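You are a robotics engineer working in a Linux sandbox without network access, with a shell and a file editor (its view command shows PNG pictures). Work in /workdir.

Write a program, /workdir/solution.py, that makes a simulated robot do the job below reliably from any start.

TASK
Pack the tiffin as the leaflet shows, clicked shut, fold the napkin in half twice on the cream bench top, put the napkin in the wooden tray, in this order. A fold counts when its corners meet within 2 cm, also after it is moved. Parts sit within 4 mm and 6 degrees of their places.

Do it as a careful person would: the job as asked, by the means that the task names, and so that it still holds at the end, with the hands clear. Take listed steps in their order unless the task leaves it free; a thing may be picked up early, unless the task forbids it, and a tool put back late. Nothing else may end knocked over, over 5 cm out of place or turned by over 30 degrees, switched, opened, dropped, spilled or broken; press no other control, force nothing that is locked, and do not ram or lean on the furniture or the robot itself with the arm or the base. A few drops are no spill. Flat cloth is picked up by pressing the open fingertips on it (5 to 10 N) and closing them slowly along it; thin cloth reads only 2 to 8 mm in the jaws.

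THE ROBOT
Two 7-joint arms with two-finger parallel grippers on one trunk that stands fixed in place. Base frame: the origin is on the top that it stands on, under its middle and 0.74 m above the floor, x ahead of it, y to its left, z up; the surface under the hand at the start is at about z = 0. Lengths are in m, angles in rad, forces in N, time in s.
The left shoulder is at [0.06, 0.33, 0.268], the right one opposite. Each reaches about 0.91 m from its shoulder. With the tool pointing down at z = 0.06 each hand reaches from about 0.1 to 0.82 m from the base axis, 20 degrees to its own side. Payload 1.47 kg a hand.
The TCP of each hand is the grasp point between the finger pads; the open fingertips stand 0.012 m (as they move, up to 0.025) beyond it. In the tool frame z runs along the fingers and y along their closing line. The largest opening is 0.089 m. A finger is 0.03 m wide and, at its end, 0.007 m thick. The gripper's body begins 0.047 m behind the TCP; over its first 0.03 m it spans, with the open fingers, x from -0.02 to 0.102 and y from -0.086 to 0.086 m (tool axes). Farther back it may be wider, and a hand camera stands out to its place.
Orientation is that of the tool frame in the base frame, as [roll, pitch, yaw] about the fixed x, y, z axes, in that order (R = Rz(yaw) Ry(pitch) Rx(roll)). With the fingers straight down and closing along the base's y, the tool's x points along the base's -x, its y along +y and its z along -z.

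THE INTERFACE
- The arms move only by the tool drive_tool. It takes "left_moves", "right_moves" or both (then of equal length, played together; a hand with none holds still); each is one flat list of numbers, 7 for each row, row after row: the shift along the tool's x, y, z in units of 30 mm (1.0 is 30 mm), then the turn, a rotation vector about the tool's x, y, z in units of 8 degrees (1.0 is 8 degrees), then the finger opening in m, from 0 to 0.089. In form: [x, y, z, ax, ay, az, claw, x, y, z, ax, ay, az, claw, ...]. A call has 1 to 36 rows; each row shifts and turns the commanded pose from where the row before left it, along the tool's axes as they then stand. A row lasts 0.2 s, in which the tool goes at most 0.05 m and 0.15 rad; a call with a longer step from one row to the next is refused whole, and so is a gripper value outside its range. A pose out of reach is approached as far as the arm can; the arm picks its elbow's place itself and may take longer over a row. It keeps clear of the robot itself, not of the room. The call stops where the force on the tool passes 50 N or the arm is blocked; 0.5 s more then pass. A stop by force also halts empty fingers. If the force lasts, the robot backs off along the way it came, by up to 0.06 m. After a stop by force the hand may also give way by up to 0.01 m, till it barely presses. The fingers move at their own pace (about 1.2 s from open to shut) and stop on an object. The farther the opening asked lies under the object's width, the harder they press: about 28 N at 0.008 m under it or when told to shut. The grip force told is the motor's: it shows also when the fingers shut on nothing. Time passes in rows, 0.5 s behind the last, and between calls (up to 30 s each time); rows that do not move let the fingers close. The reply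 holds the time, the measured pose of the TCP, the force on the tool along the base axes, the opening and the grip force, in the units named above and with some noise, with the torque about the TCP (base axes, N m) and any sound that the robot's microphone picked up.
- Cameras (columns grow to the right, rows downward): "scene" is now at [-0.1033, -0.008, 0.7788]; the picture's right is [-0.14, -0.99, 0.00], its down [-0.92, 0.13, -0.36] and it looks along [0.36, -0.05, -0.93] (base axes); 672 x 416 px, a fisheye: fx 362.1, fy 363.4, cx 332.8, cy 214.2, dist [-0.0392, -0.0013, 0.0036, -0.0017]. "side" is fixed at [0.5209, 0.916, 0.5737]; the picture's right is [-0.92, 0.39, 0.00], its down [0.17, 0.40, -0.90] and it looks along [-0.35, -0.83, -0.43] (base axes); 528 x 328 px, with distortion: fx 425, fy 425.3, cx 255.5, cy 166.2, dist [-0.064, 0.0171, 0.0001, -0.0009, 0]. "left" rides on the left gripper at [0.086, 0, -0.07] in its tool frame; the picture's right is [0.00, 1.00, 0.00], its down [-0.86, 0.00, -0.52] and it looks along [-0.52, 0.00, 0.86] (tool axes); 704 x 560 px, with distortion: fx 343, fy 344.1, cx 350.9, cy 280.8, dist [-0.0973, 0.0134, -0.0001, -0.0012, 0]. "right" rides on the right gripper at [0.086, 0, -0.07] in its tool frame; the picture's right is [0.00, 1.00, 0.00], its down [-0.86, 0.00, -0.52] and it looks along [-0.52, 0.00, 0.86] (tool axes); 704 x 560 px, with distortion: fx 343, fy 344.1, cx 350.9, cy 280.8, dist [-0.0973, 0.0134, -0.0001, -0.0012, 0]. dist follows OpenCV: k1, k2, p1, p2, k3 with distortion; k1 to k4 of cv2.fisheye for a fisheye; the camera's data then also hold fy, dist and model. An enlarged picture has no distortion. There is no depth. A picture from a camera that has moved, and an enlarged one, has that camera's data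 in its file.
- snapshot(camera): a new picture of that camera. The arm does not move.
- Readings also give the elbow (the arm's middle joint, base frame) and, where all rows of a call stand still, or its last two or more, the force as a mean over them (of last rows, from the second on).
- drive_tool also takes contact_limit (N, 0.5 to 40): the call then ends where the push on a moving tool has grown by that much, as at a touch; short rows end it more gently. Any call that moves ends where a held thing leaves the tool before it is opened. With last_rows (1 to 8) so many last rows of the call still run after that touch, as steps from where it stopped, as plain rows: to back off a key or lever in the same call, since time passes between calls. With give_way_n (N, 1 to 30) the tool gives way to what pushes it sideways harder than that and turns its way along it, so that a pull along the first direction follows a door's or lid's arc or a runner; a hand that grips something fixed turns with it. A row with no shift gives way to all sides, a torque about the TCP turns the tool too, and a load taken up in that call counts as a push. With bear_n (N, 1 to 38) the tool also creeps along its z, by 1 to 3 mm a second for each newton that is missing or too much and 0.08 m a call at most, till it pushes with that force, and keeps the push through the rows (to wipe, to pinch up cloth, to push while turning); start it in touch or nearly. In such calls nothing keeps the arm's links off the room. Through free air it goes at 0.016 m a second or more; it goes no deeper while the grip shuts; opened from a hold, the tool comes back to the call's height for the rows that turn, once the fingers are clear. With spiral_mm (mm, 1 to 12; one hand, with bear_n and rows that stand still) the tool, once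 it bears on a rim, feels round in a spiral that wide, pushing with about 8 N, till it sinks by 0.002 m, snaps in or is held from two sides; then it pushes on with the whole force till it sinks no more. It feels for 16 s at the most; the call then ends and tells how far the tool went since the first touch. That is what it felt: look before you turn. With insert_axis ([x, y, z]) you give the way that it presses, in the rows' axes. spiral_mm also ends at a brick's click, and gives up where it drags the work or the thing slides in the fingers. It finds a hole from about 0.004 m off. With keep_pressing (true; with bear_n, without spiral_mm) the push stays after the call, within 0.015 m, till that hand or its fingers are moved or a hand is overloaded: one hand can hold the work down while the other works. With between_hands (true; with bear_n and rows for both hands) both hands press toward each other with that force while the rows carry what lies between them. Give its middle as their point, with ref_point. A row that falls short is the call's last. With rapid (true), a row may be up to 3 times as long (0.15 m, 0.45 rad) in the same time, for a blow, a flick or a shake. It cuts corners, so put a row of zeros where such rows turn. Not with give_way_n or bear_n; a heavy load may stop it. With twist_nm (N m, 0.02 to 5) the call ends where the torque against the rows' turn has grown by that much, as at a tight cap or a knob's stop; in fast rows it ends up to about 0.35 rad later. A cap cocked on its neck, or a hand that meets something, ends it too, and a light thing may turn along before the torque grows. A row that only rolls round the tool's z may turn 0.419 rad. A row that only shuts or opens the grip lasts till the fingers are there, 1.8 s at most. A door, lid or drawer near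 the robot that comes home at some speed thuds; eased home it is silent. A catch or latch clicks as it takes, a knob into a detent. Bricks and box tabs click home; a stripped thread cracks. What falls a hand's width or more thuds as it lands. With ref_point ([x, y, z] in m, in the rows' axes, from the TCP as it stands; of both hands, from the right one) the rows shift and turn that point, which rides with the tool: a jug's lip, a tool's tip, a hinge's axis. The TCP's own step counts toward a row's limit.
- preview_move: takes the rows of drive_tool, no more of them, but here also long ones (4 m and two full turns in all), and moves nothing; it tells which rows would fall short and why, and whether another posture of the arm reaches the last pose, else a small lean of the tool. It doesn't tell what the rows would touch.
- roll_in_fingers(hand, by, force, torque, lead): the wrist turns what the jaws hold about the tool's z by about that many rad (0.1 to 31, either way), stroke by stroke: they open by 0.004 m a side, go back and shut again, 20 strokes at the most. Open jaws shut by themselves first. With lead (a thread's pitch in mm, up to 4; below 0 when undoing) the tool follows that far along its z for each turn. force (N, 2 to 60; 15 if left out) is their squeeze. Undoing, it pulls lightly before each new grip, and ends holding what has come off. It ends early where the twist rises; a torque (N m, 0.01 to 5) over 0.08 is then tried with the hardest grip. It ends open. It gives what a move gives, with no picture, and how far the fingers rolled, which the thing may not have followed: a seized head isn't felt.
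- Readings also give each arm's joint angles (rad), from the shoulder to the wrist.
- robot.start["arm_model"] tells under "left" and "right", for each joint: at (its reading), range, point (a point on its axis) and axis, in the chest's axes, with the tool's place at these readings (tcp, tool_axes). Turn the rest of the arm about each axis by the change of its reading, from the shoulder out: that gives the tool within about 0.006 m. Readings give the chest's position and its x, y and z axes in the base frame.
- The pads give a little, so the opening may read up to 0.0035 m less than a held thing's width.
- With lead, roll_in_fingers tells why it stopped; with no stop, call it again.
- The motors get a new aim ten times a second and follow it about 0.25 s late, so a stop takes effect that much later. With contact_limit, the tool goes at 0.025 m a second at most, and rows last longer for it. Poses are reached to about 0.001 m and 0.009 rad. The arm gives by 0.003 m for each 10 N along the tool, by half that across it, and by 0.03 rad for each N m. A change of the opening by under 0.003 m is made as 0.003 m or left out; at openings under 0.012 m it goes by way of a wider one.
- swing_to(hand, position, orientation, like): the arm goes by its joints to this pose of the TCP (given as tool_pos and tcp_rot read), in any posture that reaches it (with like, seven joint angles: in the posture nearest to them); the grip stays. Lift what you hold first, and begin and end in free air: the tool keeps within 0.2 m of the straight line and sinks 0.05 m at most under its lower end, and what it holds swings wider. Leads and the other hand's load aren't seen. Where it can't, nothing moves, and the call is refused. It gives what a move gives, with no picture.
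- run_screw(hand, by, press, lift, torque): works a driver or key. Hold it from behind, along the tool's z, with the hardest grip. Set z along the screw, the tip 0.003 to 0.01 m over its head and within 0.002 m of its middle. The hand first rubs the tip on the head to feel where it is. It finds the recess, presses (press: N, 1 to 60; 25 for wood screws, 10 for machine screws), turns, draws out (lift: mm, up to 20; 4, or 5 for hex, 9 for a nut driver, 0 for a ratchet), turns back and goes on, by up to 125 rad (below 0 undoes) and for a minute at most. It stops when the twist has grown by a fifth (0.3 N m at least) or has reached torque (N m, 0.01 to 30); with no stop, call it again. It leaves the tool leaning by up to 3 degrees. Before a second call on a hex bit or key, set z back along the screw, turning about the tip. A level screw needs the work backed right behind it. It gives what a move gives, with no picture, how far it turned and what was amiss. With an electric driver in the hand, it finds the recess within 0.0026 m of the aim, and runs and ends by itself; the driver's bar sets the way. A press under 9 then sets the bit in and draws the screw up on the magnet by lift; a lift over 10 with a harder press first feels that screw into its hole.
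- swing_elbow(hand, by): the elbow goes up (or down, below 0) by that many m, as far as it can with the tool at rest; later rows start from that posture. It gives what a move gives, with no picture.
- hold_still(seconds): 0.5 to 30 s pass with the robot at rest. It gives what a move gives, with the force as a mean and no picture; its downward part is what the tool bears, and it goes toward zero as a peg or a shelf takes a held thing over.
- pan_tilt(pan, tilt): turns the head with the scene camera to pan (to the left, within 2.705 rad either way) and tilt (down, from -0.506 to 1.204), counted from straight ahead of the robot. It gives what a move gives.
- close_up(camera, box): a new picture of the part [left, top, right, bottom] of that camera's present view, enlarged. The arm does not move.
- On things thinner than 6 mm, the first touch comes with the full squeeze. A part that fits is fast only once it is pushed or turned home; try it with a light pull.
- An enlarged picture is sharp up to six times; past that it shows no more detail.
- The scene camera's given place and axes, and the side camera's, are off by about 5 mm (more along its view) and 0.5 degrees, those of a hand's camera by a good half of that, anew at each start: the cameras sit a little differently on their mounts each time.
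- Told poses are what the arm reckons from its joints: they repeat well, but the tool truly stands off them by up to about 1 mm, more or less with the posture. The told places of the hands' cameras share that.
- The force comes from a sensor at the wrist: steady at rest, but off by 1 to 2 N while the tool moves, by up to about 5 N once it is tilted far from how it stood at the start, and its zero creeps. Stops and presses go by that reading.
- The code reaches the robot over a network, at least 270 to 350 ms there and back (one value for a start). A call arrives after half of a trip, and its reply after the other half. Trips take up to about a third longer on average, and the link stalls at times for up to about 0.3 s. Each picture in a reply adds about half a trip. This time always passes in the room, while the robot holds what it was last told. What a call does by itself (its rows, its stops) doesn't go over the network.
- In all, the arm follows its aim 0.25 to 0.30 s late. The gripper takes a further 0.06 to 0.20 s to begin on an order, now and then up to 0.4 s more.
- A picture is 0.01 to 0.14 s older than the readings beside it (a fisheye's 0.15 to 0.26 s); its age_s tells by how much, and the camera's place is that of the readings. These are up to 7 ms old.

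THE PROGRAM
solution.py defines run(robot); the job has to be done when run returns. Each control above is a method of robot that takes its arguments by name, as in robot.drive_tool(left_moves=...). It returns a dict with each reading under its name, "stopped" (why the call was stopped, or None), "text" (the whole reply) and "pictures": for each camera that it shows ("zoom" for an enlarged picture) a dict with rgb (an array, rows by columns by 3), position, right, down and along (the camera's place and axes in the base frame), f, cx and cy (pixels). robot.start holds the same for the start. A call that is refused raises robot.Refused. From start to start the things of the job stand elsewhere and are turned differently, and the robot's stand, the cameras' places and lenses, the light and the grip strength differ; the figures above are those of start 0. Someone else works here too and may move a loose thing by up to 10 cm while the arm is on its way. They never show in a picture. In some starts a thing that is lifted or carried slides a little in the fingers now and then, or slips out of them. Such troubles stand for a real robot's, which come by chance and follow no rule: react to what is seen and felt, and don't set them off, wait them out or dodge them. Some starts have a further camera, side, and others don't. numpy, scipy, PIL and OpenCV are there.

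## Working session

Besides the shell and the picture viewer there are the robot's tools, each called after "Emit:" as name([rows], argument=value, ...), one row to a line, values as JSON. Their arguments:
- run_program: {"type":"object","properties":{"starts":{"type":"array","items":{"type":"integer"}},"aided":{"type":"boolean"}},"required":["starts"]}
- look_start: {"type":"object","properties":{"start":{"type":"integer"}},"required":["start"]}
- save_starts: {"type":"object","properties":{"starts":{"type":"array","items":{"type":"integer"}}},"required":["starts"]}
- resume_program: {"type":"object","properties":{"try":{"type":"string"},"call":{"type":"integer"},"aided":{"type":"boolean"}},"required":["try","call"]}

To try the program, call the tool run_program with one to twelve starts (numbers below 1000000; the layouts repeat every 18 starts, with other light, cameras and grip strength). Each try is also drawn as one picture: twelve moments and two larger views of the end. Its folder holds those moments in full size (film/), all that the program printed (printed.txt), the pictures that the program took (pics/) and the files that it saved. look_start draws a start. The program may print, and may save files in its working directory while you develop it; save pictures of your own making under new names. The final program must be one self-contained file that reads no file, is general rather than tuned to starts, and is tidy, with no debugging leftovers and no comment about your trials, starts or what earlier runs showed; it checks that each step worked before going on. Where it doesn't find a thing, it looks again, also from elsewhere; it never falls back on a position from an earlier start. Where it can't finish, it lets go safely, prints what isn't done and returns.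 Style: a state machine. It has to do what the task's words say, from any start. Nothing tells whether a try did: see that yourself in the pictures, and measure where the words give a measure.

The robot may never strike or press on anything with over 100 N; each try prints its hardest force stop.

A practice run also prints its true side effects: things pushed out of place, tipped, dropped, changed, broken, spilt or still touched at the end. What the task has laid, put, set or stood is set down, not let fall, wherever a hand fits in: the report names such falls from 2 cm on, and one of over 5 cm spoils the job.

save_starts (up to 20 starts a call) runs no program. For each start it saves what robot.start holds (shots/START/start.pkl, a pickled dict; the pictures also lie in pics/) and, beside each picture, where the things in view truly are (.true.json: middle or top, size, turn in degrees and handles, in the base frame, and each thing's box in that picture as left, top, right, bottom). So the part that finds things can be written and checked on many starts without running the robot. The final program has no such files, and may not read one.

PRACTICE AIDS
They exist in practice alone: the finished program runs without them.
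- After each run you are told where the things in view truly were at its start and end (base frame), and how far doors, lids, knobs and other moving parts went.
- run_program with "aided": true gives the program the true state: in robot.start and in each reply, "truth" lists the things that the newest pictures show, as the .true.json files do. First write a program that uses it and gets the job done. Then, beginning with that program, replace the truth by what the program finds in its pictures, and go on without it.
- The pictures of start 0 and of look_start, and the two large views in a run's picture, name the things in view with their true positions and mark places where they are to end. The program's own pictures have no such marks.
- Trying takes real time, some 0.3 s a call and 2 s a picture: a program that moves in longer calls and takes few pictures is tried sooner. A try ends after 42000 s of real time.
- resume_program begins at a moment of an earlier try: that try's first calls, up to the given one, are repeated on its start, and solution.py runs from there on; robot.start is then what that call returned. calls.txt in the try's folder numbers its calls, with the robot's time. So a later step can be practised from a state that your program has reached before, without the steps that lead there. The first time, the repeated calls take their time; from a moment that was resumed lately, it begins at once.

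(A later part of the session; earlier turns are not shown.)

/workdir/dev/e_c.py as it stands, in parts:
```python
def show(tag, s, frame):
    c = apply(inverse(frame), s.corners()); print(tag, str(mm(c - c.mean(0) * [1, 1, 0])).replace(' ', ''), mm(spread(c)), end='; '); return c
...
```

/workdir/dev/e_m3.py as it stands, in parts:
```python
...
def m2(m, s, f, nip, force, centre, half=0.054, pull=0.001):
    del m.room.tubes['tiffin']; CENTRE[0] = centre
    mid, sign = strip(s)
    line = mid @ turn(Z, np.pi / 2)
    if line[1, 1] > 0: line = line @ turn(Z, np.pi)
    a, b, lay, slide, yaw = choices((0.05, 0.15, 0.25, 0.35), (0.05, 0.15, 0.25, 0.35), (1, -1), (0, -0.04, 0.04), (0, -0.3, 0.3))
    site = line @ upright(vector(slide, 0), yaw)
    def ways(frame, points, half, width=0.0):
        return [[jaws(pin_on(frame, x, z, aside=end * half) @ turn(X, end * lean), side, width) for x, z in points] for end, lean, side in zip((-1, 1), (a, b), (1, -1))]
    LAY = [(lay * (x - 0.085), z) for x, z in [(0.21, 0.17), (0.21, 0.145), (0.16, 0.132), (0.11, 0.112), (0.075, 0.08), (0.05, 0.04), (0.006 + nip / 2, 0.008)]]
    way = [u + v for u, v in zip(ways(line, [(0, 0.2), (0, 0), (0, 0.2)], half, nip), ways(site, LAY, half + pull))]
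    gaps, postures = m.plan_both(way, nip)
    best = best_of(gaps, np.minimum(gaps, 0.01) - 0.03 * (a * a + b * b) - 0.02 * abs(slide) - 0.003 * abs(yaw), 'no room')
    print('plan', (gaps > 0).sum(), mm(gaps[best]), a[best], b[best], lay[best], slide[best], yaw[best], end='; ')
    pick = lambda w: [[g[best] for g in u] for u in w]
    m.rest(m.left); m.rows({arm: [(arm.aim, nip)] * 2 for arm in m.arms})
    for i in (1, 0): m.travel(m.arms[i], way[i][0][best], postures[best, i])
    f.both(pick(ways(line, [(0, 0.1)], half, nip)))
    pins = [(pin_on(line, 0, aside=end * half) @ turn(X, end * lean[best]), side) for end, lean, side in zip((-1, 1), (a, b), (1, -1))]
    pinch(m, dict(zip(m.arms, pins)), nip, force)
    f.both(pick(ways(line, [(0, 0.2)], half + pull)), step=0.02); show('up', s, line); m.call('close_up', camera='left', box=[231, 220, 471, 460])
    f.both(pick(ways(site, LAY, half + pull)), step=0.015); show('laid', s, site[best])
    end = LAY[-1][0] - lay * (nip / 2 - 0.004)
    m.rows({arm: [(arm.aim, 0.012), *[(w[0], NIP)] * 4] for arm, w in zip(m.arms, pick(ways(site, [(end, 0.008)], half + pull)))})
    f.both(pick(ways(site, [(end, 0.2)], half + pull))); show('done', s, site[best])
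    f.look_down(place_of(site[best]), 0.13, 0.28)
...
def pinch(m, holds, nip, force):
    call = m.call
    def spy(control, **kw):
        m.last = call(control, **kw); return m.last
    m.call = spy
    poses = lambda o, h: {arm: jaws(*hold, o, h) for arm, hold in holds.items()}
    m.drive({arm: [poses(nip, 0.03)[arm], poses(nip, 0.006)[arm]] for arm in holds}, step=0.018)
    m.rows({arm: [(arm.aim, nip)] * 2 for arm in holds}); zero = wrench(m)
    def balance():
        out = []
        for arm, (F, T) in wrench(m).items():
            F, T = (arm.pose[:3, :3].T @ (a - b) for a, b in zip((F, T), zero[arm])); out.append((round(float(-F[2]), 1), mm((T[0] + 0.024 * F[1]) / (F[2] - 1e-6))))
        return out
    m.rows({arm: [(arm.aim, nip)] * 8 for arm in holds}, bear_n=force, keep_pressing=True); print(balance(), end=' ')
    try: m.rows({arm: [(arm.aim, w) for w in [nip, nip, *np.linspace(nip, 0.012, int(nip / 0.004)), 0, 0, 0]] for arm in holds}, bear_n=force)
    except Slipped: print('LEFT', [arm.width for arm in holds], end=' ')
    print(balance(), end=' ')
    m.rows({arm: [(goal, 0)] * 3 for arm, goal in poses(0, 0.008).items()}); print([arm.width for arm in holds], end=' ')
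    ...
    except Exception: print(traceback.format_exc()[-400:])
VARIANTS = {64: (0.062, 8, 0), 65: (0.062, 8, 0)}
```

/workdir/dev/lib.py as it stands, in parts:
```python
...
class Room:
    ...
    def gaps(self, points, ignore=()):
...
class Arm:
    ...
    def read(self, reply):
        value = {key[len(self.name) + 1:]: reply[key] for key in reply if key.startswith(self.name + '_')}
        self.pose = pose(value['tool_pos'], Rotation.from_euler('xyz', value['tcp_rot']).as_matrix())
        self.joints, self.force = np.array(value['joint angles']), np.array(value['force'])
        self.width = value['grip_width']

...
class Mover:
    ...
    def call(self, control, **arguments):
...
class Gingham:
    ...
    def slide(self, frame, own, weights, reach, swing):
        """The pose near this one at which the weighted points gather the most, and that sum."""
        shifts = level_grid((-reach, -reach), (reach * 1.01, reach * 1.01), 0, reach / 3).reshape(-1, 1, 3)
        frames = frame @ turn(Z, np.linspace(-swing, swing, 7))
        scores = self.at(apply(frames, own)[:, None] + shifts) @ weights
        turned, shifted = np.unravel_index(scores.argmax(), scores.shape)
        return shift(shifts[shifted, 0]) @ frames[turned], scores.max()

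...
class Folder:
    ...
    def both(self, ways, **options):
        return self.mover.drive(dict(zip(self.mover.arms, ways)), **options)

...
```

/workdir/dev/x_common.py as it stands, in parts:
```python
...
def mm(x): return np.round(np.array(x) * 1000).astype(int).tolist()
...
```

View /workdir/v/a.png

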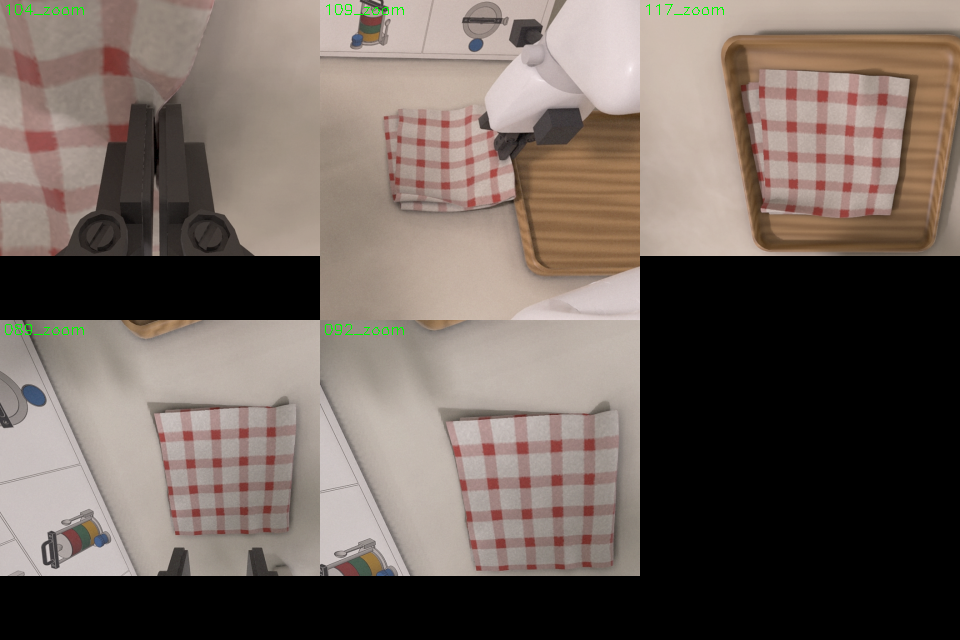

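```bash
cd /workdir && cat src/45_gingham.py src/35_eyes.py && cat dev/e_fold.py dev/build.sh
```

```text
# ------------------------------------------------------- seeing the napkin

SIDE = 0.30
PERIOD, STRIPE = 0.0311, 0.0105
FIRST_STRIPE = {'red': 0.0, 'white': 0.0202}
HEMS = list(product(FIRST_STRIPE, repeat=2))


def disc(size):
    return cv2.getStructuringElement(cv2.MORPH_ELLIPSE, (size, size))


def stripes_in(image, white):
    """1 on narrow bands that are redder than what lies around them, else 0, whatever the shade."""
    red, green, blue = np.moveaxis(np.log(cv2.GaussianBlur(image, (0, 0), 0.7) / white + 0.08), -1, 0)
    redness = np.maximum(red - green - np.maximum(green - blue, 0), -0.05).astype(np.float32)
    ground = cv2.morphologyEx(cv2.GaussianBlur(redness, (0, 0), 1.5), cv2.MORPH_OPEN, disc(19))
    return np.clip((redness - cv2.blur(np.minimum(ground, 0.06), (9, 9)) - 0.045) / 0.06, 0, 1)


def on_stripe(distance, hem):
    return abs((distance - FIRST_STRIPE[hem] + PERIOD / 2) % PERIOD - PERIOD / 2) < STRIPE / 2


def corner_pattern(x, y, hems, size=0.062, margin=0.034, outside=0.25):
    """The napkin's corner, lying in the quarter of positive x and y: stripes 1, white and bench below 0."""
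    near = (x < size) & (y < size) & (x > -margin) & (y > -margin)
    cloth = np.where(on_stripe(x, hems[0]) | on_stripe(y, hems[1]), 1.0, -1.0)
    return near * np.where((x > 0) & (y > 0), cloth, -outside)


@dataclass
class Corner:
    """A corner of the napkin: its hems run along the pose's x and y; hems tells the colour of each."""
    pose: np.ndarray
    hems: tuple
    score: float

    def precedes(self, other):
        """Whether the other one can be the next corner along this one's y."""
        return self.hems[0] == other.hems[1] and self.hems[1] != other.hems[0]


class Gingham:
    """The napkin's stripes as seen from above."""

    def __init__(self, view, centre, reach, height=0.002):
        self.grid = level_grid(centre - reach, centre + reach, height, 0.0015)
        image, seen = view.flattened(self.grid)
        self.values, self.seen = (stripes_in(image, view.white) * seen).astype(np.float32), seen.astype(np.float32)

    def at(self, points, image=None):
        image = self.values if image is None else image
        return sample(image, (points[..., :2] - self.grid[0, 0, :2]) / 0.0015)

    def mask(self):
        stripes = cv2.morphologyEx((self.values > 0.5).astype(np.uint8), cv2.MORPH_OPEN, np.ones((2, 2)))
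        filled = cv2.morphologyEx(stripes, cv2.MORPH_CLOSE, disc(21))
        _, labels, stats, _ = cv2.connectedComponentsWithStats(filled)
        return labels == 1 + stats[1:, cv2.CC_STAT_AREA].argmax() if len(stats) > 1 else filled > 0

    def cloth(self):
        """The points that the napkin covers."""
        return self.grid[self.mask()]

    def rim(self, depth):
        """Points all round the napkin, so far inside its outline."""
        inner = cv2.distanceTransform(self.mask().astype(np.uint8), cv2.DIST_L2, 5) * 0.0015 > depth
        pixels = np.vstack(cv2.findContours(inner.astype(np.uint8), cv2.RETR_EXTERNAL, cv2.CHAIN_APPROX_NONE)[0])
        return self.grid[pixels[::6, 0, 1], pixels[::6, 0, 0]] * [1, 1, 0]

    def slide(self, frame, own, weights, reach, swing):
        """The pose near this one at which the weighted points gather the most, and that sum."""
        shifts = level_grid((-reach, -reach), (reach * 1.01, reach * 1.01), 0, reach / 3).reshape(-1, 1, 3)
        frames = frame @ turn(Z, np.linspace(-swing, swing, 7))
        scores = self.at(apply(frames, own)[:, None] + shifts) @ weights
        turned, shifted = np.unravel_index(scores.argmax(), scores.shape)
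        return shift(shifts[shifted, 0]) @ frames[turned], scores.max()

    def settle(self, frame, hems):
        """The corner that fits best near this pose. Its score is 1 for a flat corner on a bare top."""
        own = level_grid((-0.034, -0.034), (0.062, 0.062), 0, 0.0013).reshape(-1, 3)
        weights, seen = corner_pattern(own[:, 0], own[:, 1], hems), self.at(apply(frame, own), self.seen) > 0.5
        parts = [seen & part for part in (weights == 1, weights == -1, (own[:, :2] < -0.003).any(1))]
        weights = sum(factor * part / max(part.sum(), 600) for factor, part in zip((1, -1, -2), parts))
        frame, score = self.slide(frame, own, weights, 0.003, 4 * DEG)
        return Corner(frame, hems, score)

    def face(self, frame, hems, origin=(0.001, 0.001), reach=0.014):
        """The top layer's corner near this pose, by a square of its stripes alone; scored by the least flat patch."""
        own = level_grid(origin, np.add(origin, 0.055), 0, 0.0013).reshape(-1, 3)
        signs = corner_pattern(own[:, 0], own[:, 1], hems, size=1)
        own = own - own.mean(0)
        frame = frame @ shift(np.add(origin, 0.0275))
        for reach, swing in ((reach, 12 * DEG), (0.004, 3 * DEG), (0.0015, 1 * DEG)):
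            frame = self.slide(frame, own, signs - signs.mean(), reach, swing)[0]
        values, patches = self.at(apply(frame, own)), (own[:, :2] > 0) @ [1, 2]
        score = min(values[(patches == i) & (signs > 0)].mean() - values[(patches == i) & (signs < 0)].mean()
                    for i in range(4))
        return Corner(frame @ shift(-np.add(origin, 0.0275)), hems, score)

    def overhang(self, corner):
        """How far the lower layers stand out beyond the two hems of this corner."""
        x, y, _ = local(corner.pose, self.cloth())
        return np.array([-np.quantile(np.r_[one[abs(other - 0.02) < 0.03], 0.05], 0.005)
                         for one, other in ((x, y), (y, x))])

    def search(self, kinds, yaws):
        found = [self.settle(frame, hems) for hems in kinds
                 for _, frame in find_pattern(self.values, self.grid, lambda x, y: corner_pattern(x, y, hems), 0.088,
                                              yaws, count=5)]
        return sorted(found, key=lambda corner: -corner.score)

    def corner_near(self, frame, kinds, reach):
        found = self.search(kinds, yaw_of(frame) + np.arange(-24, 25, 6) * DEG)
        return next((corner for corner in found if apart(corner.pose, frame) < 1.4 * reach), Corner(frame, kinds[0], 0))

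    def corners(self):
        """The corners that lie flat and free, the clearest first."""
        kept = []
        for corner in self.search(HEMS, np.arange(0, 360, 6) * DEG):
            if all(apart(corner.pose, other.pose) > 0.05 for other in kept):
                kept.append(corner)
        return kept

def bench_colour(view):
    """The colour of the brighter, nearly colourless half of the picture."""
    colours = view.rgb[::4, ::4].reshape(-1, 3).astype(float)
    colours = colours[colours.min(1) > 0.6 * colours.max(1)]
    return np.median(colours[colours.sum(1) >= np.median(colours.sum(1))], axis=0)


class Eyes:
    """Takes pictures, and knows how each camera sits on its mount and tints what it sees."""

    def __init__(self, mover):
        self.mover = mover
        self.mounts = {name: np.zeros(6) for name in ('left', 'right', 'scene')}
        self.whites = {}
        self.plain = {name: self.view(name, mover.robot.start['pictures'][name]) for name in ('left', 'right')}

    def carrier(self, camera):
        return {'left': self.mover.left.pose, 'right': self.mover.right.pose, 'scene': np.eye(4)}[camera]

    def view(self, camera, picture):
        arms = self.mover.left, self.mover.right
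        cover = [MAST[:3]] + [arm.body()[:-len(arm.load) or None] for arm in arms]
        load = np.vstack([moved_balls(arm.pose, arm.load) for arm in arms])
        view = View(picture, self.carrier(camera), self.mounts[camera], np.vstack(cover), load)
        view.white = self.whites.setdefault(camera, bench_colour(view))
        return view

    def look(self, camera):
        self.plain[camera] = self.view(camera, self.mover.call('snapshot', camera=camera)['pictures'][camera])
        return self.plain[camera]

    def close_up(self, camera, point, radius):
        """An enlarged picture of the ball around this point."""
        plain = self.plain[camera]
        point = apply(plain.carrier @ inverse(self.carrier(camera)), point)
        size = np.array(plain.rgb.shape[1::-1])
        half = np.clip(radius * plain.scale(point), 45, size.min() / 2 - 1)
        middle = np.clip(plain.project(point), half, size - half)
        box = [int(value) for value in (*(middle - half), *(middle + half))]
        return self.view(camera, self.mover.call('close_up', camera=camera, box=box)['pictures']['zoom'])

    def look_at(self, arm, point, radius, distance=0.3, lean=10 * DEG, yaw=None):
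        """Brings the hand's camera over the point and takes an enlarged picture."""
        yaw = yaw_of(arm.pose) if yaw is None else yaw
        farther, aside = choices((0, 0.06), np.arange(-180, 180, 20) * DEG)
        goals = viewing(point, yaw + aside, distance + farther, lean)
        gaps, postures = self.mover.plan(arm, [goals], arm.opening)
        best = best_of(gaps, np.minimum(gaps, 0.02) - 0.01 * abs(aside) - 0.2 * farther, 'the camera cannot get there')
        self.mover.travel(arm, goals[best], postures[best])
        return self.close_up(arm.name, point, radius)
import traceback
def run(robot):
  global FOLD
  if START >= 18: FOLD = [(0.17 - x, z) for x, z in FOLD]
  m, s, e, f = setup(robot)
  f.middle = np.array(s.t['napkin']['centre']) * [1, 1, 0]
  for n in range(3):
    try:
        g, cs = f.inspect(); K = np.array(s.t['napkin']['own_corners'])
        print(round(s.time), [(round(float(k.score), 2), int(norm(K - place_of(k.pose)).argmin()), mm(norm(K - place_of(k.pose)).min())) for k in cs], end=' ')
        pairs = [(a, b) for a, b in product(cs, repeat=2) if a.precedes(b) and abs(apart(a.pose, b.pose) - 0.29) < 0.025 and abs(wrap(heading(place_of(b.pose) - place_of(a.pose)))) < 1.5]
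        if n and pairs:
            f.first_fold(pairs[0]); return
        f.spread(g, cs, () if n else ['tiffin']); print()
    except Exception as x:
        print('EXC', [l.split('line ')[1] for l in traceback.format_exc().splitlines() if 'solution.py' in l][1:4], str(x)[:150])
        return
#!/bin/bash
cd /workdir; cat src/*.py > dev/lib.py; cat dev/lib.py "$@" > solution.py; python3 -m py_compile solution.py
```

```bash
cd /workdir && cat src/20_see.py && cat dev/fake.py
```

```text
# ------------------------------------------------------------------ seeing

class View:
    """A picture, its camera, and the parts of the robot that may be in the way."""

    def __init__(self, picture, carrier, mount, cover, load):
        self.picture, self.rgb = picture, np.asarray(picture['rgb'], np.uint8)
        axes = np.array([picture[key] for key in ('right', 'down', 'along')]).T
        self.carrier, self.told = carrier, inverse(carrier) @ pose(picture['position'], axes)
        self.remount(mount)
        self.cover, self.load = cover[norm(cover[:, :3] - self.eye) > cover[:, 3] + 0.012], load
        self.tones = cv2.GaussianBlur(np.log(self.rgb.astype(np.float32) + 20), (0, 0), 0.9)
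        self.grain = 0.003 + 3 * np.median(norm(self.tones[1:, :] - self.tones[:-1, :]))
        self.edges = edge_field(self.tones, self.grain)

    def remount(self, mount):
        """Shifts and turns the camera on its carrier."""
        self.camera = self.carrier @ nudged(self.told, mount)
        self.eye = place_of(self.camera)

    def project(self, points):
        lens, local = self.picture, (points - self.eye) @ self.camera[:3, :3]
        x, y, depth = local[..., 0], local[..., 1], np.maximum(local[..., 2], 1e-3)
        if lens.get('model') == 'fisheye':
            away = np.hypot(x, y) + 1e-12
            angle = np.arctan2(away, depth)
            gain = angle * np.polyval([*lens['dist'][::-1], 1], angle ** 2) / away
            x, y = x * gain, y * gain
        else:
            k1, k2, p1, p2, k3 = lens.get('dist', np.zeros(5))
            x, y = np.clip(x / depth, -9, 9), np.clip(y / depth, -9, 9)
            square = x * x + y * y
            gain = np.polyval([k3, k2, k1, 1], np.minimum(square, 3))
            x, y = (x * gain + 2 * p1 * x * y + p2 * (square + 2 * x * x),
                    y * gain + 2 * p2 * x * y + p1 * (square + 2 * y * y))
        return np.stack([lens['cx'] + lens['f'] * x, lens['cy'] + lens.get('fy', lens['f']) * y], -1)

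    def scale(self, point):
        """Pixels for a metre at this point."""
        return self.picture['f'] / max((point - self.eye) @ self.camera[:3, 2], 0.03)

    def inside(self, pixels):
        return ((pixels > 3) & (pixels < np.array(self.rgb.shape[1::-1]) - 4)).all(-1)

    def sees(self, points, held=False):
        balls = self.cover if held else np.vstack([self.cover, self.load])
        rays, centres = points - self.eye, balls[:, :3] - self.eye
        lengths = norm(rays)[:, None]
        along = rays @ centres.T / lengths
        nearest = np.clip(along, 0, lengths)
        aside = norm(centres) ** 2 - 2 * nearest * along + nearest ** 2
        return (aside > (balls[:, 3] + 0.002) ** 2).all(1) & self.inside(self.project(points))

    def colours(self, points):
        return sample(self.rgb, self.project(points)).astype(float)

    def flattened(self, grid):
        """The picture redrawn on a grid of points, and where it really shows them."""
        coarse = grid[::4, ::4]
        seen = self.sees(coarse.reshape(-1, 3)).reshape(coarse.shape[:2]).astype(np.uint8)
        seen = cv2.resize(cv2.erode(seen, None), grid.shape[1::-1], interpolation=cv2.INTER_NEAREST)
        return self.colours(grid).astype(np.float32), seen > 0


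def nudged(frame, change):
    return shift(place_of(frame) + change[:3]) @ spin(change[3:]) @ turn_of(frame)


def sample(image, pixels):
    flat = np.asarray(pixels, np.float32).reshape(-1, 2)
    padded = np.resize(flat, (len(flat) // 1024 + 1, 1024, 2))
    values = cv2.remap(image, padded, None, cv2.INTER_LINEAR, borderMode=cv2.BORDER_REPLICATE)
    return values.reshape(-1, *image.shape[2:])[:len(flat)].reshape(*pixels.shape[:-1], *image.shape[2:])


def edge_field(tones, grain):
    """Cosine and sine of twice each pixel's edge direction, fading where the edge is within the grain."""
    dx, dy = (cv2.Sobel(tones, cv2.CV_32F, *order) / 8 for order in ((1, 0), (0, 1)))
    xx, yy, xy = (dx * dx).sum(2), (dy * dy).sum(2), (dx * dy).sum(2)
    return np.dstack([xx - yy, 2 * xy]) / (xx + yy + np.float32(grain) ** 2)[..., None]


def level_grid(low, high, height, pitch):
    x, y = np.meshgrid(np.arange(low[0], high[0], pitch), np.arange(low[1], high[1], pitch))
    return np.dstack([x, y, np.full_like(x, height)])


def peaks(scores, count, spacing):
    """Row and column of the highest local maxima."""
    scores = scores.astype(np.float32)
    rows, columns = np.nonzero(scores == cv2.dilate(scores, np.ones((2 * spacing + 1,) * 2, np.uint8)))
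    return [(rows[i], columns[i]) for i in np.argsort(-scores[rows, columns])[:count]]


def find_circles(view, low, high, height, radii, count):
    """Likely middles of level, concentric circles."""
    pitch = 0.00125
    grid = level_grid(low, high, height, pitch)
    image, seen = view.flattened(grid)
    field = edge_field(cv2.GaussianBlur(np.log(image + 20), (0, 0), 1.0), view.grain) * seen[..., None]
    reach = int(max(radii) / pitch) + 3
    y, x = np.mgrid[-reach:reach + 1, -reach:reach + 1] * pitch
    band = sum(np.exp(-0.5 * ((np.hypot(x, y) - radius) / pitch) ** 2) for radius in radii)
    twice = 2 * np.arctan2(y, x)
    scores = sum(cv2.filter2D(field[..., i], -1, band * wave(twice) / band.sum(), borderType=cv2.BORDER_CONSTANT)
                 for i, wave in enumerate((np.cos, np.sin)))
    return [grid[peak] for peak in peaks(scores, count, 6)]


def find_pattern(values, grid, pattern, reach, yaws, count=1):
    """Poses on the grid at which the values look most like pattern(x, y), with their scores."""
    pitch = grid[0, 1, 0] - grid[0, 0, 0]
    y, x = np.mgrid[-int(reach / pitch):int(reach / pitch) + 1, -int(reach / pitch):int(reach / pitch) + 1] * pitch
    scores = []
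    for yaw in yaws:
        kernel = pattern(x * np.cos(yaw) + y * np.sin(yaw), y * np.cos(yaw) - x * np.sin(yaw)).astype(np.float32)
        kernel /= np.where(kernel > 0, kernel[kernel > 0].sum(), 1e-9 - kernel[kernel < 0].sum())
        scores.append(cv2.filter2D(values.astype(np.float32), -1, kernel, borderType=cv2.BORDER_CONSTANT))
    best, which = np.max(scores, 0), np.argmax(scores, 0)
    return [(best[peak], upright(grid[peak], yaws[which[peak]])) for peak in peaks(best, count, 5)]


# Outlines are rows of a point, the line's direction there and a weight. A shape
# is a function that gives the outline as seen from an eye, in the thing's own frame.

def lines(points, directions, weights=1.0):
    points = np.asarray(points, float)
    return np.c_[points, unit(np.broadcast_to(directions, points.shape)), np.broadcast_to(weights, len(points))]


def circle(radius, centre, weight=1.0):
    count = int(np.clip(radius / 0.0007, 10, 64))
    outward = towards(np.arange(count) * 2 * np.pi / count)
    return lines(centre + radius * outward, np.cross(Z, outward), weight)


def polygon(corners, count, weight=1.0):
    corners, shares = np.array(corners, float), (np.arange(count)[:, None] + 0.5) / count
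    return np.vstack([lines(a + shares * (b - a), b - a, weight) for a, b in zip(corners, np.roll(corners, -1, 0))])


def rectangle(centre, half_x, half_y, count, weight=1.0):
    return polygon(centre + np.array([[1, 1, 0], [-1, 1, 0], [-1, -1, 0], [1, -1, 0]]) * [half_x, half_y, 0],
                   count, weight)


def rod(eye, path, radius):
    along = unit(np.gradient(path, axis=0))
    aside = unit(np.cross(along, eye - path))
    return np.vstack([lines(path + side * radius * aside, along) for side in (1, -1)])


def block(eye, centre, half):
    """The outer contour of a box."""
    faces, found = eye - centre, []
    for a, one, two in product(range(3), (1, -1), (1, -1)):
        b, c = (a + 1) % 3, (a + 2) % 3
        count = max(3, int(half[a] / 0.003))
        points = np.zeros((count, 3))
        points[:, a], points[:, b], points[:, c] = (np.arange(count) + 0.5) / count * 2 - 1, one, two
        if (one * faces[b] > half[b]) != (two * faces[c] > half[c]):
            found.append(lines(centre + points * half, np.eye(3)[a]))
    return np.vstack(found)


def can(eye, radius, foot, height, near_top=1.0):
    """An upright cylinder: its top edge, the near half of its bottom edge, and its flanks."""
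    top, bottom = circle(radius, foot + height * Z), circle(radius, foot, 0.6)
    near = ((top[:, :2] - foot[:2]) * (eye[:2] - top[:, :2])).sum(1) > 0
    top[near, 6] = near_top
    away = norm(eye[:2] - foot[:2])
    spread = np.arccos(min(1.0, radius / (away + 1e-9)))
    heights = np.arange(0.004, height - 0.002, 0.005)[:, None] * Z
    flanks = [lines(foot + radius * towards(heading(eye - foot) + side * spread) + heights, Z,
                    np.clip(away / radius - 1.3, 0, 1)) for side in (1, -1)]
    return np.vstack([top, bottom[near], *flanks])


def unscreened(eye, outline, radius, foot, height):
    """The outline without what an upright cylinder hides."""
    start, ray = outline[:, :3] - foot, eye - outline[:, :3]
    limit = (height - start[:, 2]) / np.where(ray[:, 2] > 1e-6, ray[:, 2], 1e-6)
    share = np.clip(-(start[:, :2] * ray[:, :2]).sum(1) / (norm(ray[:, :2]) ** 2 + 1e-12), 0, np.maximum(limit, 0))
    return outline[(limit < 0) | (norm(start[:, :2] + share[:, None] * ray[:, :2]) > radius)]


@dataclass
class Sighting:
    """A shape at a pose; spread tells how far each of its shifts and turns may be off."""
    shape: object
    pose: np.ndarray
    spread: tuple = (0.005, 0.005, 0.0005, 0.002, 0.002, 0.05)
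    held: bool = False

    def outline(self, view):
        """Points in the base frame, the picture's directions across the lines there, and weights."""
        own = self.shape(apply(inverse(self.pose), view.eye))
        points, along = apply(self.pose, own[:, :3]), own[:, 3:6] @ self.pose[:3, :3].T
        keep = view.sees(points, self.held) & (own[:, 6] > 0)
        points, along = points[keep], along[keep]
        across = unit(view.project(points + 1e-4 * along) - view.project(points))[:, ::-1] * [1, -1]
        return points, across, own[keep, 6], own[:, 6].sum()

    def scores(self, views, shifts, slack=0.0):
        """How well the outline lies on edges of the pictures, up to 1, for each shift."""
        total, count = np.zeros(len(shifts)), 1e-9
        for view in views:
            points, across, weights, whole = self.outline(view)
            if len(points):
                blur = slack * view.scale(points.mean(0))
                edges = cv2.GaussianBlur(view.edges, (0, 0), blur) if blur > 0.5 else view.edges
                twice = np.c_[across[:, 0] ** 2 - across[:, 1] ** 2, 2 * across[:, 0] * across[:, 1]]
                total += (sample(edges, view.project(points + shifts[:, None])) * twice).sum(2) @ weights
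                count += weights.sum()
        return total / max(count, 0.3 * whole)

    def score(self, views):
        return self.scores(views, np.zeros((1, 3)))[0]

    def scan(self, views, reach, step=0.0012):
        """Shifts the sighting level, to where its outline fits best."""
        shifts = level_grid((-reach, -reach), (reach + 1e-6, reach + 1e-6), 0, step).reshape(-1, 3)
        scores = self.scores(views, shifts, step / 2)
        self.pose = shift(shifts[scores.argmax()]) @ self.pose
        return scores.max()


def edges_near(view, pixels, across, reach):
    """For each pixel, how far across its line the likeliest edge lies, and how distinct that is."""
    step = max(0.5, reach / 10)
    offsets = np.arange(-reach - 2 * step, reach + 2.01 * step, step)
    profile = np.mean([sample(view.tones, (pixels + aside * across[:, ::-1] * [1, -1])[:, None]
                              + offsets[:, None] * across[:, None]) for aside in (-2, 0, 2)], axis=0)
    slope = norm(profile[:, 2:] - profile[:, :-2]) / (2 * step)
    before, at, after = slope[:, :-2], slope[:, 1:-1], slope[:, 2:]
    merit = np.minimum(at, 6 * view.grain) * np.exp(-(offsets[2:-2] / reach) ** 2) * (at >= before) * (at > after)
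    best = np.arange(len(pixels)), merit.argmax(1)
    fine = 0.5 * (before[best] - after[best]) / (before[best] - 2 * at[best] + after[best] - 1e-9)
    return (offsets[2:-2][best[1]] + step * np.clip(fine, -1, 1),
            np.clip(at[best] / view.grain - 0.4, 0, 1) * (merit[best] > 0))


def fit(views, sightings, reach=0.003, mount=None):
    """Moves the sightings onto the edges of the pictures. Given a mount, that is fitted too and returned."""
    spreads = np.concatenate([sighting.spread for sighting in sightings] + [[0.003] * 3 + [0.005] * 3])
    moved = np.zeros(len(spreads))
    for share in (1, 1, 0.6, 0.6, 0.35, 0.35, 0.2, 0.2, 0.2):
        normal, right = np.diag(spreads ** -2.0), -moved / spreads ** 2
        for view, (i, sighting) in product(views, enumerate(sightings)):
            points, across, weights, _ = sighting.outline(view)
            if len(points) < 4:
                continue
            pixels, scale = view.project(points), view.scale(points.mean(0))
            window = max(2.0, share * reach * scale)
            misses, clarity = edges_near(view, pixels, across, window)
            weights = weights * clarity / (1 + (2.5 * misses / window) ** 2) / (0.5 + 0.0005 * scale) ** 2
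            pull = np.array([((view.project(points + 1e-5 * axis) - pixels) * across).sum(1) / 1e-5
                             for axis in (X, Y, Z)]).T
            jacobian = np.zeros((len(points), len(spreads)))
            jacobian[:, 6 * i:6 * i + 6] = np.c_[pull, np.cross(points - sighting.pose[:3, 3], pull)]
            if mount is not None:
                axes = view.carrier[:3, :3]
                jacobian[:, -6:] = -np.c_[pull @ axes, np.cross(points - view.eye, pull) @ axes]
            normal += jacobian.T * weights @ jacobian
            right += jacobian.T @ (weights * misses)
        step = np.linalg.solve(normal, right)
        moved += step
        for sighting, change in zip(sightings, step.reshape(-1, 6)):
            sighting.pose = nudged(sighting.pose, change)
        if mount is not None:
            mount = mount + step[-6:]
            for view in views:
                view.remount(mount)
    return mount


LEAFLET_HALF, LEAFLET_TOP, LEAFLET_LEAN = 0.21, 0.266, 36 * DEG
TRAY_HALF, TRAY_WALL, TRAY_TOP, TRAY_FLOOR = 0.113, 0.008, 0.022, 0.005
BOARD_HALF, BOARD_TOP = np.array([0.17, 0.125]), 0.009
# kinematic stand-in for the robot: python3 fake.py START [RUN] runs ../solution.py's run() without physics
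import sys, pickle, glob, json, os, time, numpy as np
from scipy.spatial.transform import Rotation
S = int(sys.argv[1]); os.makedirs(f'/tmp/fk/{int(sys.argv[2]) if len(sys.argv) > 2 else 0:03d}_start{S}', exist_ok=True)
os.chdir(f'/tmp/fk/{int(sys.argv[2]) if len(sys.argv) > 2 else 0:03d}_start{S}')
G = {}; exec(compile(open('/workdir/solution.py').read(), 'solution.py', 'exec'), G)
class Fake:
    class Refused(Exception): pass
    def __init__(self, edits={}):
        self.start = pickle.load(open(f'/workdir/shots/{S % 18}/start.pkl', 'rb')); self.pics = self.start['pictures']; t = {}
        for f in glob.glob(f'/workdir/shots/{S % 18}/pics/*.true.json'):
            for k in json.load(open(f))['things']: t[k['name']] = k
        for n, d in edits.items(): t[n].update(d)
        self.start['truth'] = self.truth = list(t.values()); self.arms = {n: G['Arm'](n, self.start) for n in ('left', 'right')}; self.t = 0; self.n = 0
    def reply(self, stopped=None, pics={}):
        r = dict(stopped=stopped, text='', pictures=pics, time_s=self.t, truth=self.truth); self.n += 1
        for n, a in self.arms.items():
            r.update({n + '_tool_pos': a.aim[:3, 3].tolist(), n + '_tcp_rot': Rotation.from_matrix(a.aim[:3, :3]).as_euler('xyz').tolist(), n + '_joint angles': a.joints.tolist(), n + '_force': [0, 0, 0], n + '_torque': [0, 0, 0], n + '_grip_width': max(a.opening, 0.002)})
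        return r
    def drive_tool(self, **k):
        for n, a in self.arms.items():
            for row in np.reshape(k.get(n + '_moves', []), (-1, 7)):
                if np.linalg.norm(row[:3]) * 0.03 > 0.05 or np.linalg.norm(row[3:6]) * 8 * np.pi / 180 > 0.15 or not 0 <= row[6] <= 0.089: raise self.Refused(f'row {row}')
                a.aim = a.aim @ G['shift'](row[:3] * 0.03) @ G['spin'](row[3:6] * 8 * np.pi / 180); a.opening = row[6]
                j, ok = a.solve(a.aim[None], a.joints[None]); a.joints = j[0]; self.t += 0.2
                if not ok[0]: print('[fake: IK miss]', n, end=' ')
        return self.reply('force on the tool changed' if 'contact_limit' in k else None)
    def swing_to(self, hand, position, orientation, like):
        a = self.arms[hand]; a.aim = G['pose'](position, Rotation.from_euler('xyz', orientation).as_matrix()); a.joints = np.array(like); self.t += 3
        return self.reply()
    def snapshot(self, camera): return self.reply(pics={camera: self.pics[camera]})
    def close_up(self, camera, box): return self.reply(pics={'zoom': self.pics[camera]})
    def __getattr__(self, name): return lambda **k: self.reply()
rb = Fake(eval(sys.argv[3]) if len(sys.argv) > 3 else {}); t0 = time.time(); G['run'](rb); print(f'\n[fake: {rb.n} calls, {rb.t:.0f} s robot, {time.time() - t0:.0f} s cpu]')
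```

```bash
cd /workdir && for r in 061 062 063 064 065; do echo == $r $(ls -d runs/${r}_*); cat runs/${r}_*/printed.txt | cut -c1-700; done
```

```text
== 061 runs/061_start19
plan 50 12 0.15 0.25 1 -0.04 0.0; before [[-152,-76,3],[150,-78,1],[158,-72,1],[-147,-74,2]] 310; ^^^^^^^^^^^^^^^
  File "solution.py", line 711, in rows
    return self.judge(stopped, missed and 'bear_n' not in options, touch='contact_limit' in options)
           ~~~~~~~~~~^^^^^^^^^^^^^^^^^^^^^^^^^^^^^^^^^^^^^^^^^^^^^^^^^^^^^^^^^^^^^^^^^^^^^^^^^^^^^^^
  File "solution.py", line 716, in judge
    raise Slipped('it slipped out of the fingers')
<run_path>.Slipped: it slipped out of the fingers

== 062 runs/062_start19
plan 67 13 0.15 0.25 1 -0.04 0.0; before [[-152,-76,3],[150,-78,1],[158,-72,1],[-147,-74,2]] 310; w [0.002, 0.0027]; pinched [[-137,-63,3],[126,-82,1],[135,-79,1],[-141,-54,2]] 277; up [[-22,-63,62],[4,-70,62],[4,-74,53],[-9,-54,54]] 30; laid [[72,-66,1],[70,-84,1],[80,-81,1],[82,-57,1]] 30; done [[67,-69,1],[66,-87,1],[76,-85,1],[79,-59,1]] 30; 
== 063 runs/063_start19
plan 44 12 0.15 0.25 1 -0.04 0.0; before [[-155,-76,3],[148,-78,1],[156,-72,1],[-149,-74,2]] 310; [(8.8, -12), (14.9, 3)] [(7.2, -5), (8.9, 1)] [0.0032, 0.0036] pinched [[-124,-78,3],[125,-75,1],[134,-70,1],[-124,-73,2]] 258; up [[-2,-58,75],[6,-76,72],[9,-67,58],[-15,-41,78]] 41; laid [[0,-58,1],[77,-76,1],[84,-70,1],[26,-41,1]] 85; done [[-1,-64,1],[66,-81,1],[74,-77,1],[23,-45,1]] 76; 
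== 064 runs/064_start19
plan 38 12 0.15 0.25 -1 -0.04 0.0; [(8.8, -12), (12.0, 4)] [(7.9, -5), (6.3, 6)] [0.0096, 0.004] up [[-26,-72,73],[8,-74,71],[6,-60,57],[-2,-70,68]] 37; laid [[-71,-78,5],[-56,-78,3],[-77,-67,1],[-70,-74,3]] 24; done [[-61,-83,5],[-45,-82,3],[-67,-73,1],[-60,-80,4]] 24; 
== 065 runs/065_start1
plan 44 12 0.15 0.25 -1 -0.04 0.0; [(8.1, -4), (7.7, 1)] [(8.9, -2), (5.1, 3)] [0.0032, 0.0032] up [[5,54,57],[7,64,67],[22,68,71],[-28,67,81]] 50; laid [[-86,61,1],[-72,64,1],[-58,78,1],[-69,76,1]] 32; done [[-81,64,1],[-68,67,1],[-53,79,1],[-62,80,1]] 32; 
```

```bash
cd /workdir
python3 - <<'E'
s = open('/workdir/dev/e_m3.py').read()
s = s.replace("    pinch(m, dict(zip(m.arms, pins)), nip, force)\n", "    pinch(m, dict(zip(m.arms, pins)), nip, force); show('pinched', s, line)\n")
s = s.replace("; show('up', s, line); m.call('close_up', camera='left', box=[231, 220, 471, 460])", "")
s = s.replace("; show('laid', s, site[best])", "")
s = s.replace("    print('plan', (gaps > 0).sum(), mm(gaps[best]), a[best], b[best], lay[best], slide[best], yaw[best], end='; ')\n", "")
s = s.replace("; print(balance(), end=' ')", "").replace("    print(balance(), end=' ')\n", "")
s = s.replace("f.both(pick(ways(site, [(end, 0.2)], half + pull)))", "f.both(pick(ways(site, [(end, 0.1)], half + pull)))")
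s = s.replace("VARIANTS = {64: (0.062, 8, 0), 65: (0.062, 8, 0)}", "VARIANTS = {71: (0.062, 8, 1), 72: (0.062, 8, 1), 73: (0.062, 8, 1.6), 74: (0.062, 8, 0.6)}")
open('/workdir/dev/e_m4.py', 'w').write(s)
E
dev/build.sh dev/x_common.py dev/x_resume.py dev/e_m4.py
```

```text
(no output)
```

Emit:
resume_program(try="runs/047_start19", call=39, aided=true)

```text
start 19: the program ran to its end; ended at 198 s after 21 calls; force stops 0; side effects: none; picture: runs/071_start19/film.png
truly, at the start (base frame, m): tiffin carrier middle [0.271, 0.029, 0.077], turned -91.0 degrees; yellow tin middle [0.462, 0.327, 0.029], turned -92.0 degrees; green tin middle [0.457, 0.207, 0.029], turned -92.0 degrees; red tin middle [0.345, 0.332, 0.029], turned -92.0 degrees; pickle pot middle [0.256, 0.372, 0.022], turned -92.0 degrees; steel cover middle [0.336, 0.185, 0.022], turned 90.0 degrees; tiffin spoon middle [0.205, 0.372, 0.066], turned -92.0 degrees; salt pot middle [0.254, 0.308, 0.027], turned -92.0 degrees; pickle lid middle [0.251, 0.246, 0.016], turned 88.0 degrees; carrying handle middle [0.156, 0.197, 0.014], turned 128.0 degrees; salt lid middle [0.249, 0.178, 0.016], turned 88.0 degrees; napkin middle [0.356, -0.179, 0.014], its own corners [[0.338, -0.231, 0.001], [0.256, -0.178, 0.03], [0.315, -0.033, 0.001], [0.506, -0.215, 0.003]], 41% lying open; cream bench top top [0.332, -0.075, 0.0], turned 90.0 degrees; napkin tray top [0.317, -0.454, 0.005], turned -84.0 degrees; leaflet middle [0.603, -0.175, 0.133], turned -87.0 degrees; yellow chopping board middle [0.344, 0.272, 0.023], turned -92.0 degrees
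truly, at the end (base frame, m): tiffin carrier middle [0.271, 0.029, 0.077], turned -91.0 degrees; yellow tin middle [0.462, 0.327, 0.029], turned -92.0 degrees; green tin middle [0.457, 0.207, 0.029], turned -92.0 degrees; red tin middle [0.345, 0.332, 0.029], turned -92.0 degrees; pickle pot middle [0.256, 0.372, 0.022], turned -92.0 degrees; steel cover middle [0.336, 0.185, 0.022], turned 90.0 degrees; tiffin spoon middle [0.205, 0.372, 0.066], turned -92.0 degrees; salt pot middle [0.254, 0.308, 0.027], turned -92.0 degrees; pickle lid middle [0.251, 0.246, 0.016], turned 88.0 degrees; carrying handle middle [0.156, 0.197, 0.014], turned 128.0 degrees; salt lid middle [0.249, 0.178, 0.016], turned 88.0 degrees; napkin middle [0.347, -0.183, 0.004], its own corners [[0.435, -0.123, 0.005], [0.411, -0.117, 0.003], [0.436, -0.13, 0.001], [0.43, -0.123, 0.003]], 26% lying open; cream bench top top [0.332, -0.075, 0.0], turned 90.0 degrees; napkin tray top [0.317, -0.454, 0.005], turned -84.0 degrees; leaflet middle [0.603, -0.175, 0.133], turned -87.0 degrees; wooden tray middle [0.317, -0.454, 0.011], turned -84.0 degrees
[0.0032, 0.0036] pinched [[-124,-69,3],[128,-69,1],[137,-63,1],[-122,-67,2]] 261; done [[-64,-80,5],[-39,-82,3],[-66,-73,1],[-59,-79,3]] 28;
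```

Emit:
resume_program(try="runs/047_start19", call=39, aided=true)

```text
start 19: the program ran to its end; ended at 189 s after 21 calls; force stops 0; side effects: none; picture: runs/072_start19/film.png
truly, at the start (base frame, m): tiffin carrier middle [0.271, 0.029, 0.077], turned -91.0 degrees; yellow tin middle [0.462, 0.327, 0.029], turned -92.0 degrees; green tin middle [0.457, 0.207, 0.029], turned -92.0 degrees; red tin middle [0.345, 0.332, 0.029], turned -92.0 degrees; pickle pot middle [0.256, 0.372, 0.022], turned -92.0 degrees; steel cover middle [0.336, 0.185, 0.022], turned 90.0 degrees; tiffin spoon middle [0.205, 0.372, 0.066], turned -92.0 degrees; salt pot middle [0.254, 0.308, 0.027], turned -92.0 degrees; pickle lid middle [0.251, 0.246, 0.016], turned 88.0 degrees; carrying handle middle [0.156, 0.197, 0.014], turned 128.0 degrees; salt lid middle [0.249, 0.178, 0.016], turned 88.0 degrees; napkin middle [0.356, -0.179, 0.014], its own corners [[0.338, -0.231, 0.001], [0.256, -0.178, 0.03], [0.315, -0.033, 0.001], [0.506, -0.215, 0.003]], 41% lying open; cream bench top top [0.332, -0.075, 0.0], turned 90.0 degrees; napkin tray top [0.317, -0.454, 0.005], turned -84.0 degrees; leaflet middle [0.603, -0.175, 0.133], turned -87.0 degrees; yellow chopping board middle [0.344, 0.272, 0.023], turned -92.0 degrees
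truly, at the end (base frame, m): tiffin carrier middle [0.271, 0.029, 0.077], turned -91.0 degrees; yellow tin middle [0.462, 0.327, 0.029], turned -92.0 degrees; green tin middle [0.457, 0.207, 0.029], turned -92.0 degrees; red tin middle [0.345, 0.332, 0.029], turned -92.0 degrees; pickle pot middle [0.256, 0.372, 0.022], turned -92.0 degrees; steel cover middle [0.336, 0.185, 0.022], turned 90.0 degrees; tiffin spoon middle [0.205, 0.372, 0.066], turned -92.0 degrees; salt pot middle [0.254, 0.308, 0.027], turned -92.0 degrees; pickle lid middle [0.251, 0.246, 0.016], turned 88.0 degrees; carrying handle middle [0.156, 0.197, 0.014], turned 128.0 degrees; salt lid middle [0.249, 0.178, 0.016], turned 88.0 degrees; napkin middle [0.369, -0.206, 0.007], its own corners [[0.447, -0.131, 0.003], [0.428, -0.12, 0.004], [0.419, -0.204, 0.002], [0.436, -0.223, 0.001]], 28% lying open; cream bench top top [0.332, -0.075, 0.0], turned 90.0 degrees; napkin tray top [0.317, -0.454, 0.005], turned -84.0 degrees; leaflet middle [0.603, -0.175, 0.133], turned -87.0 degrees; wooden tray middle [0.317, -0.454, 0.011], turned -84.0 degrees
LEFT [0.0464, 0.0472] [0.002, 0.0024] pinched [[-140,-74,3],[138,-70,1],[149,-65,1],[-139,-71,2]] 290; done [[-77,-74,3],[-57,-82,4],[-61,3,2],[-81,19,1]] 103;
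```

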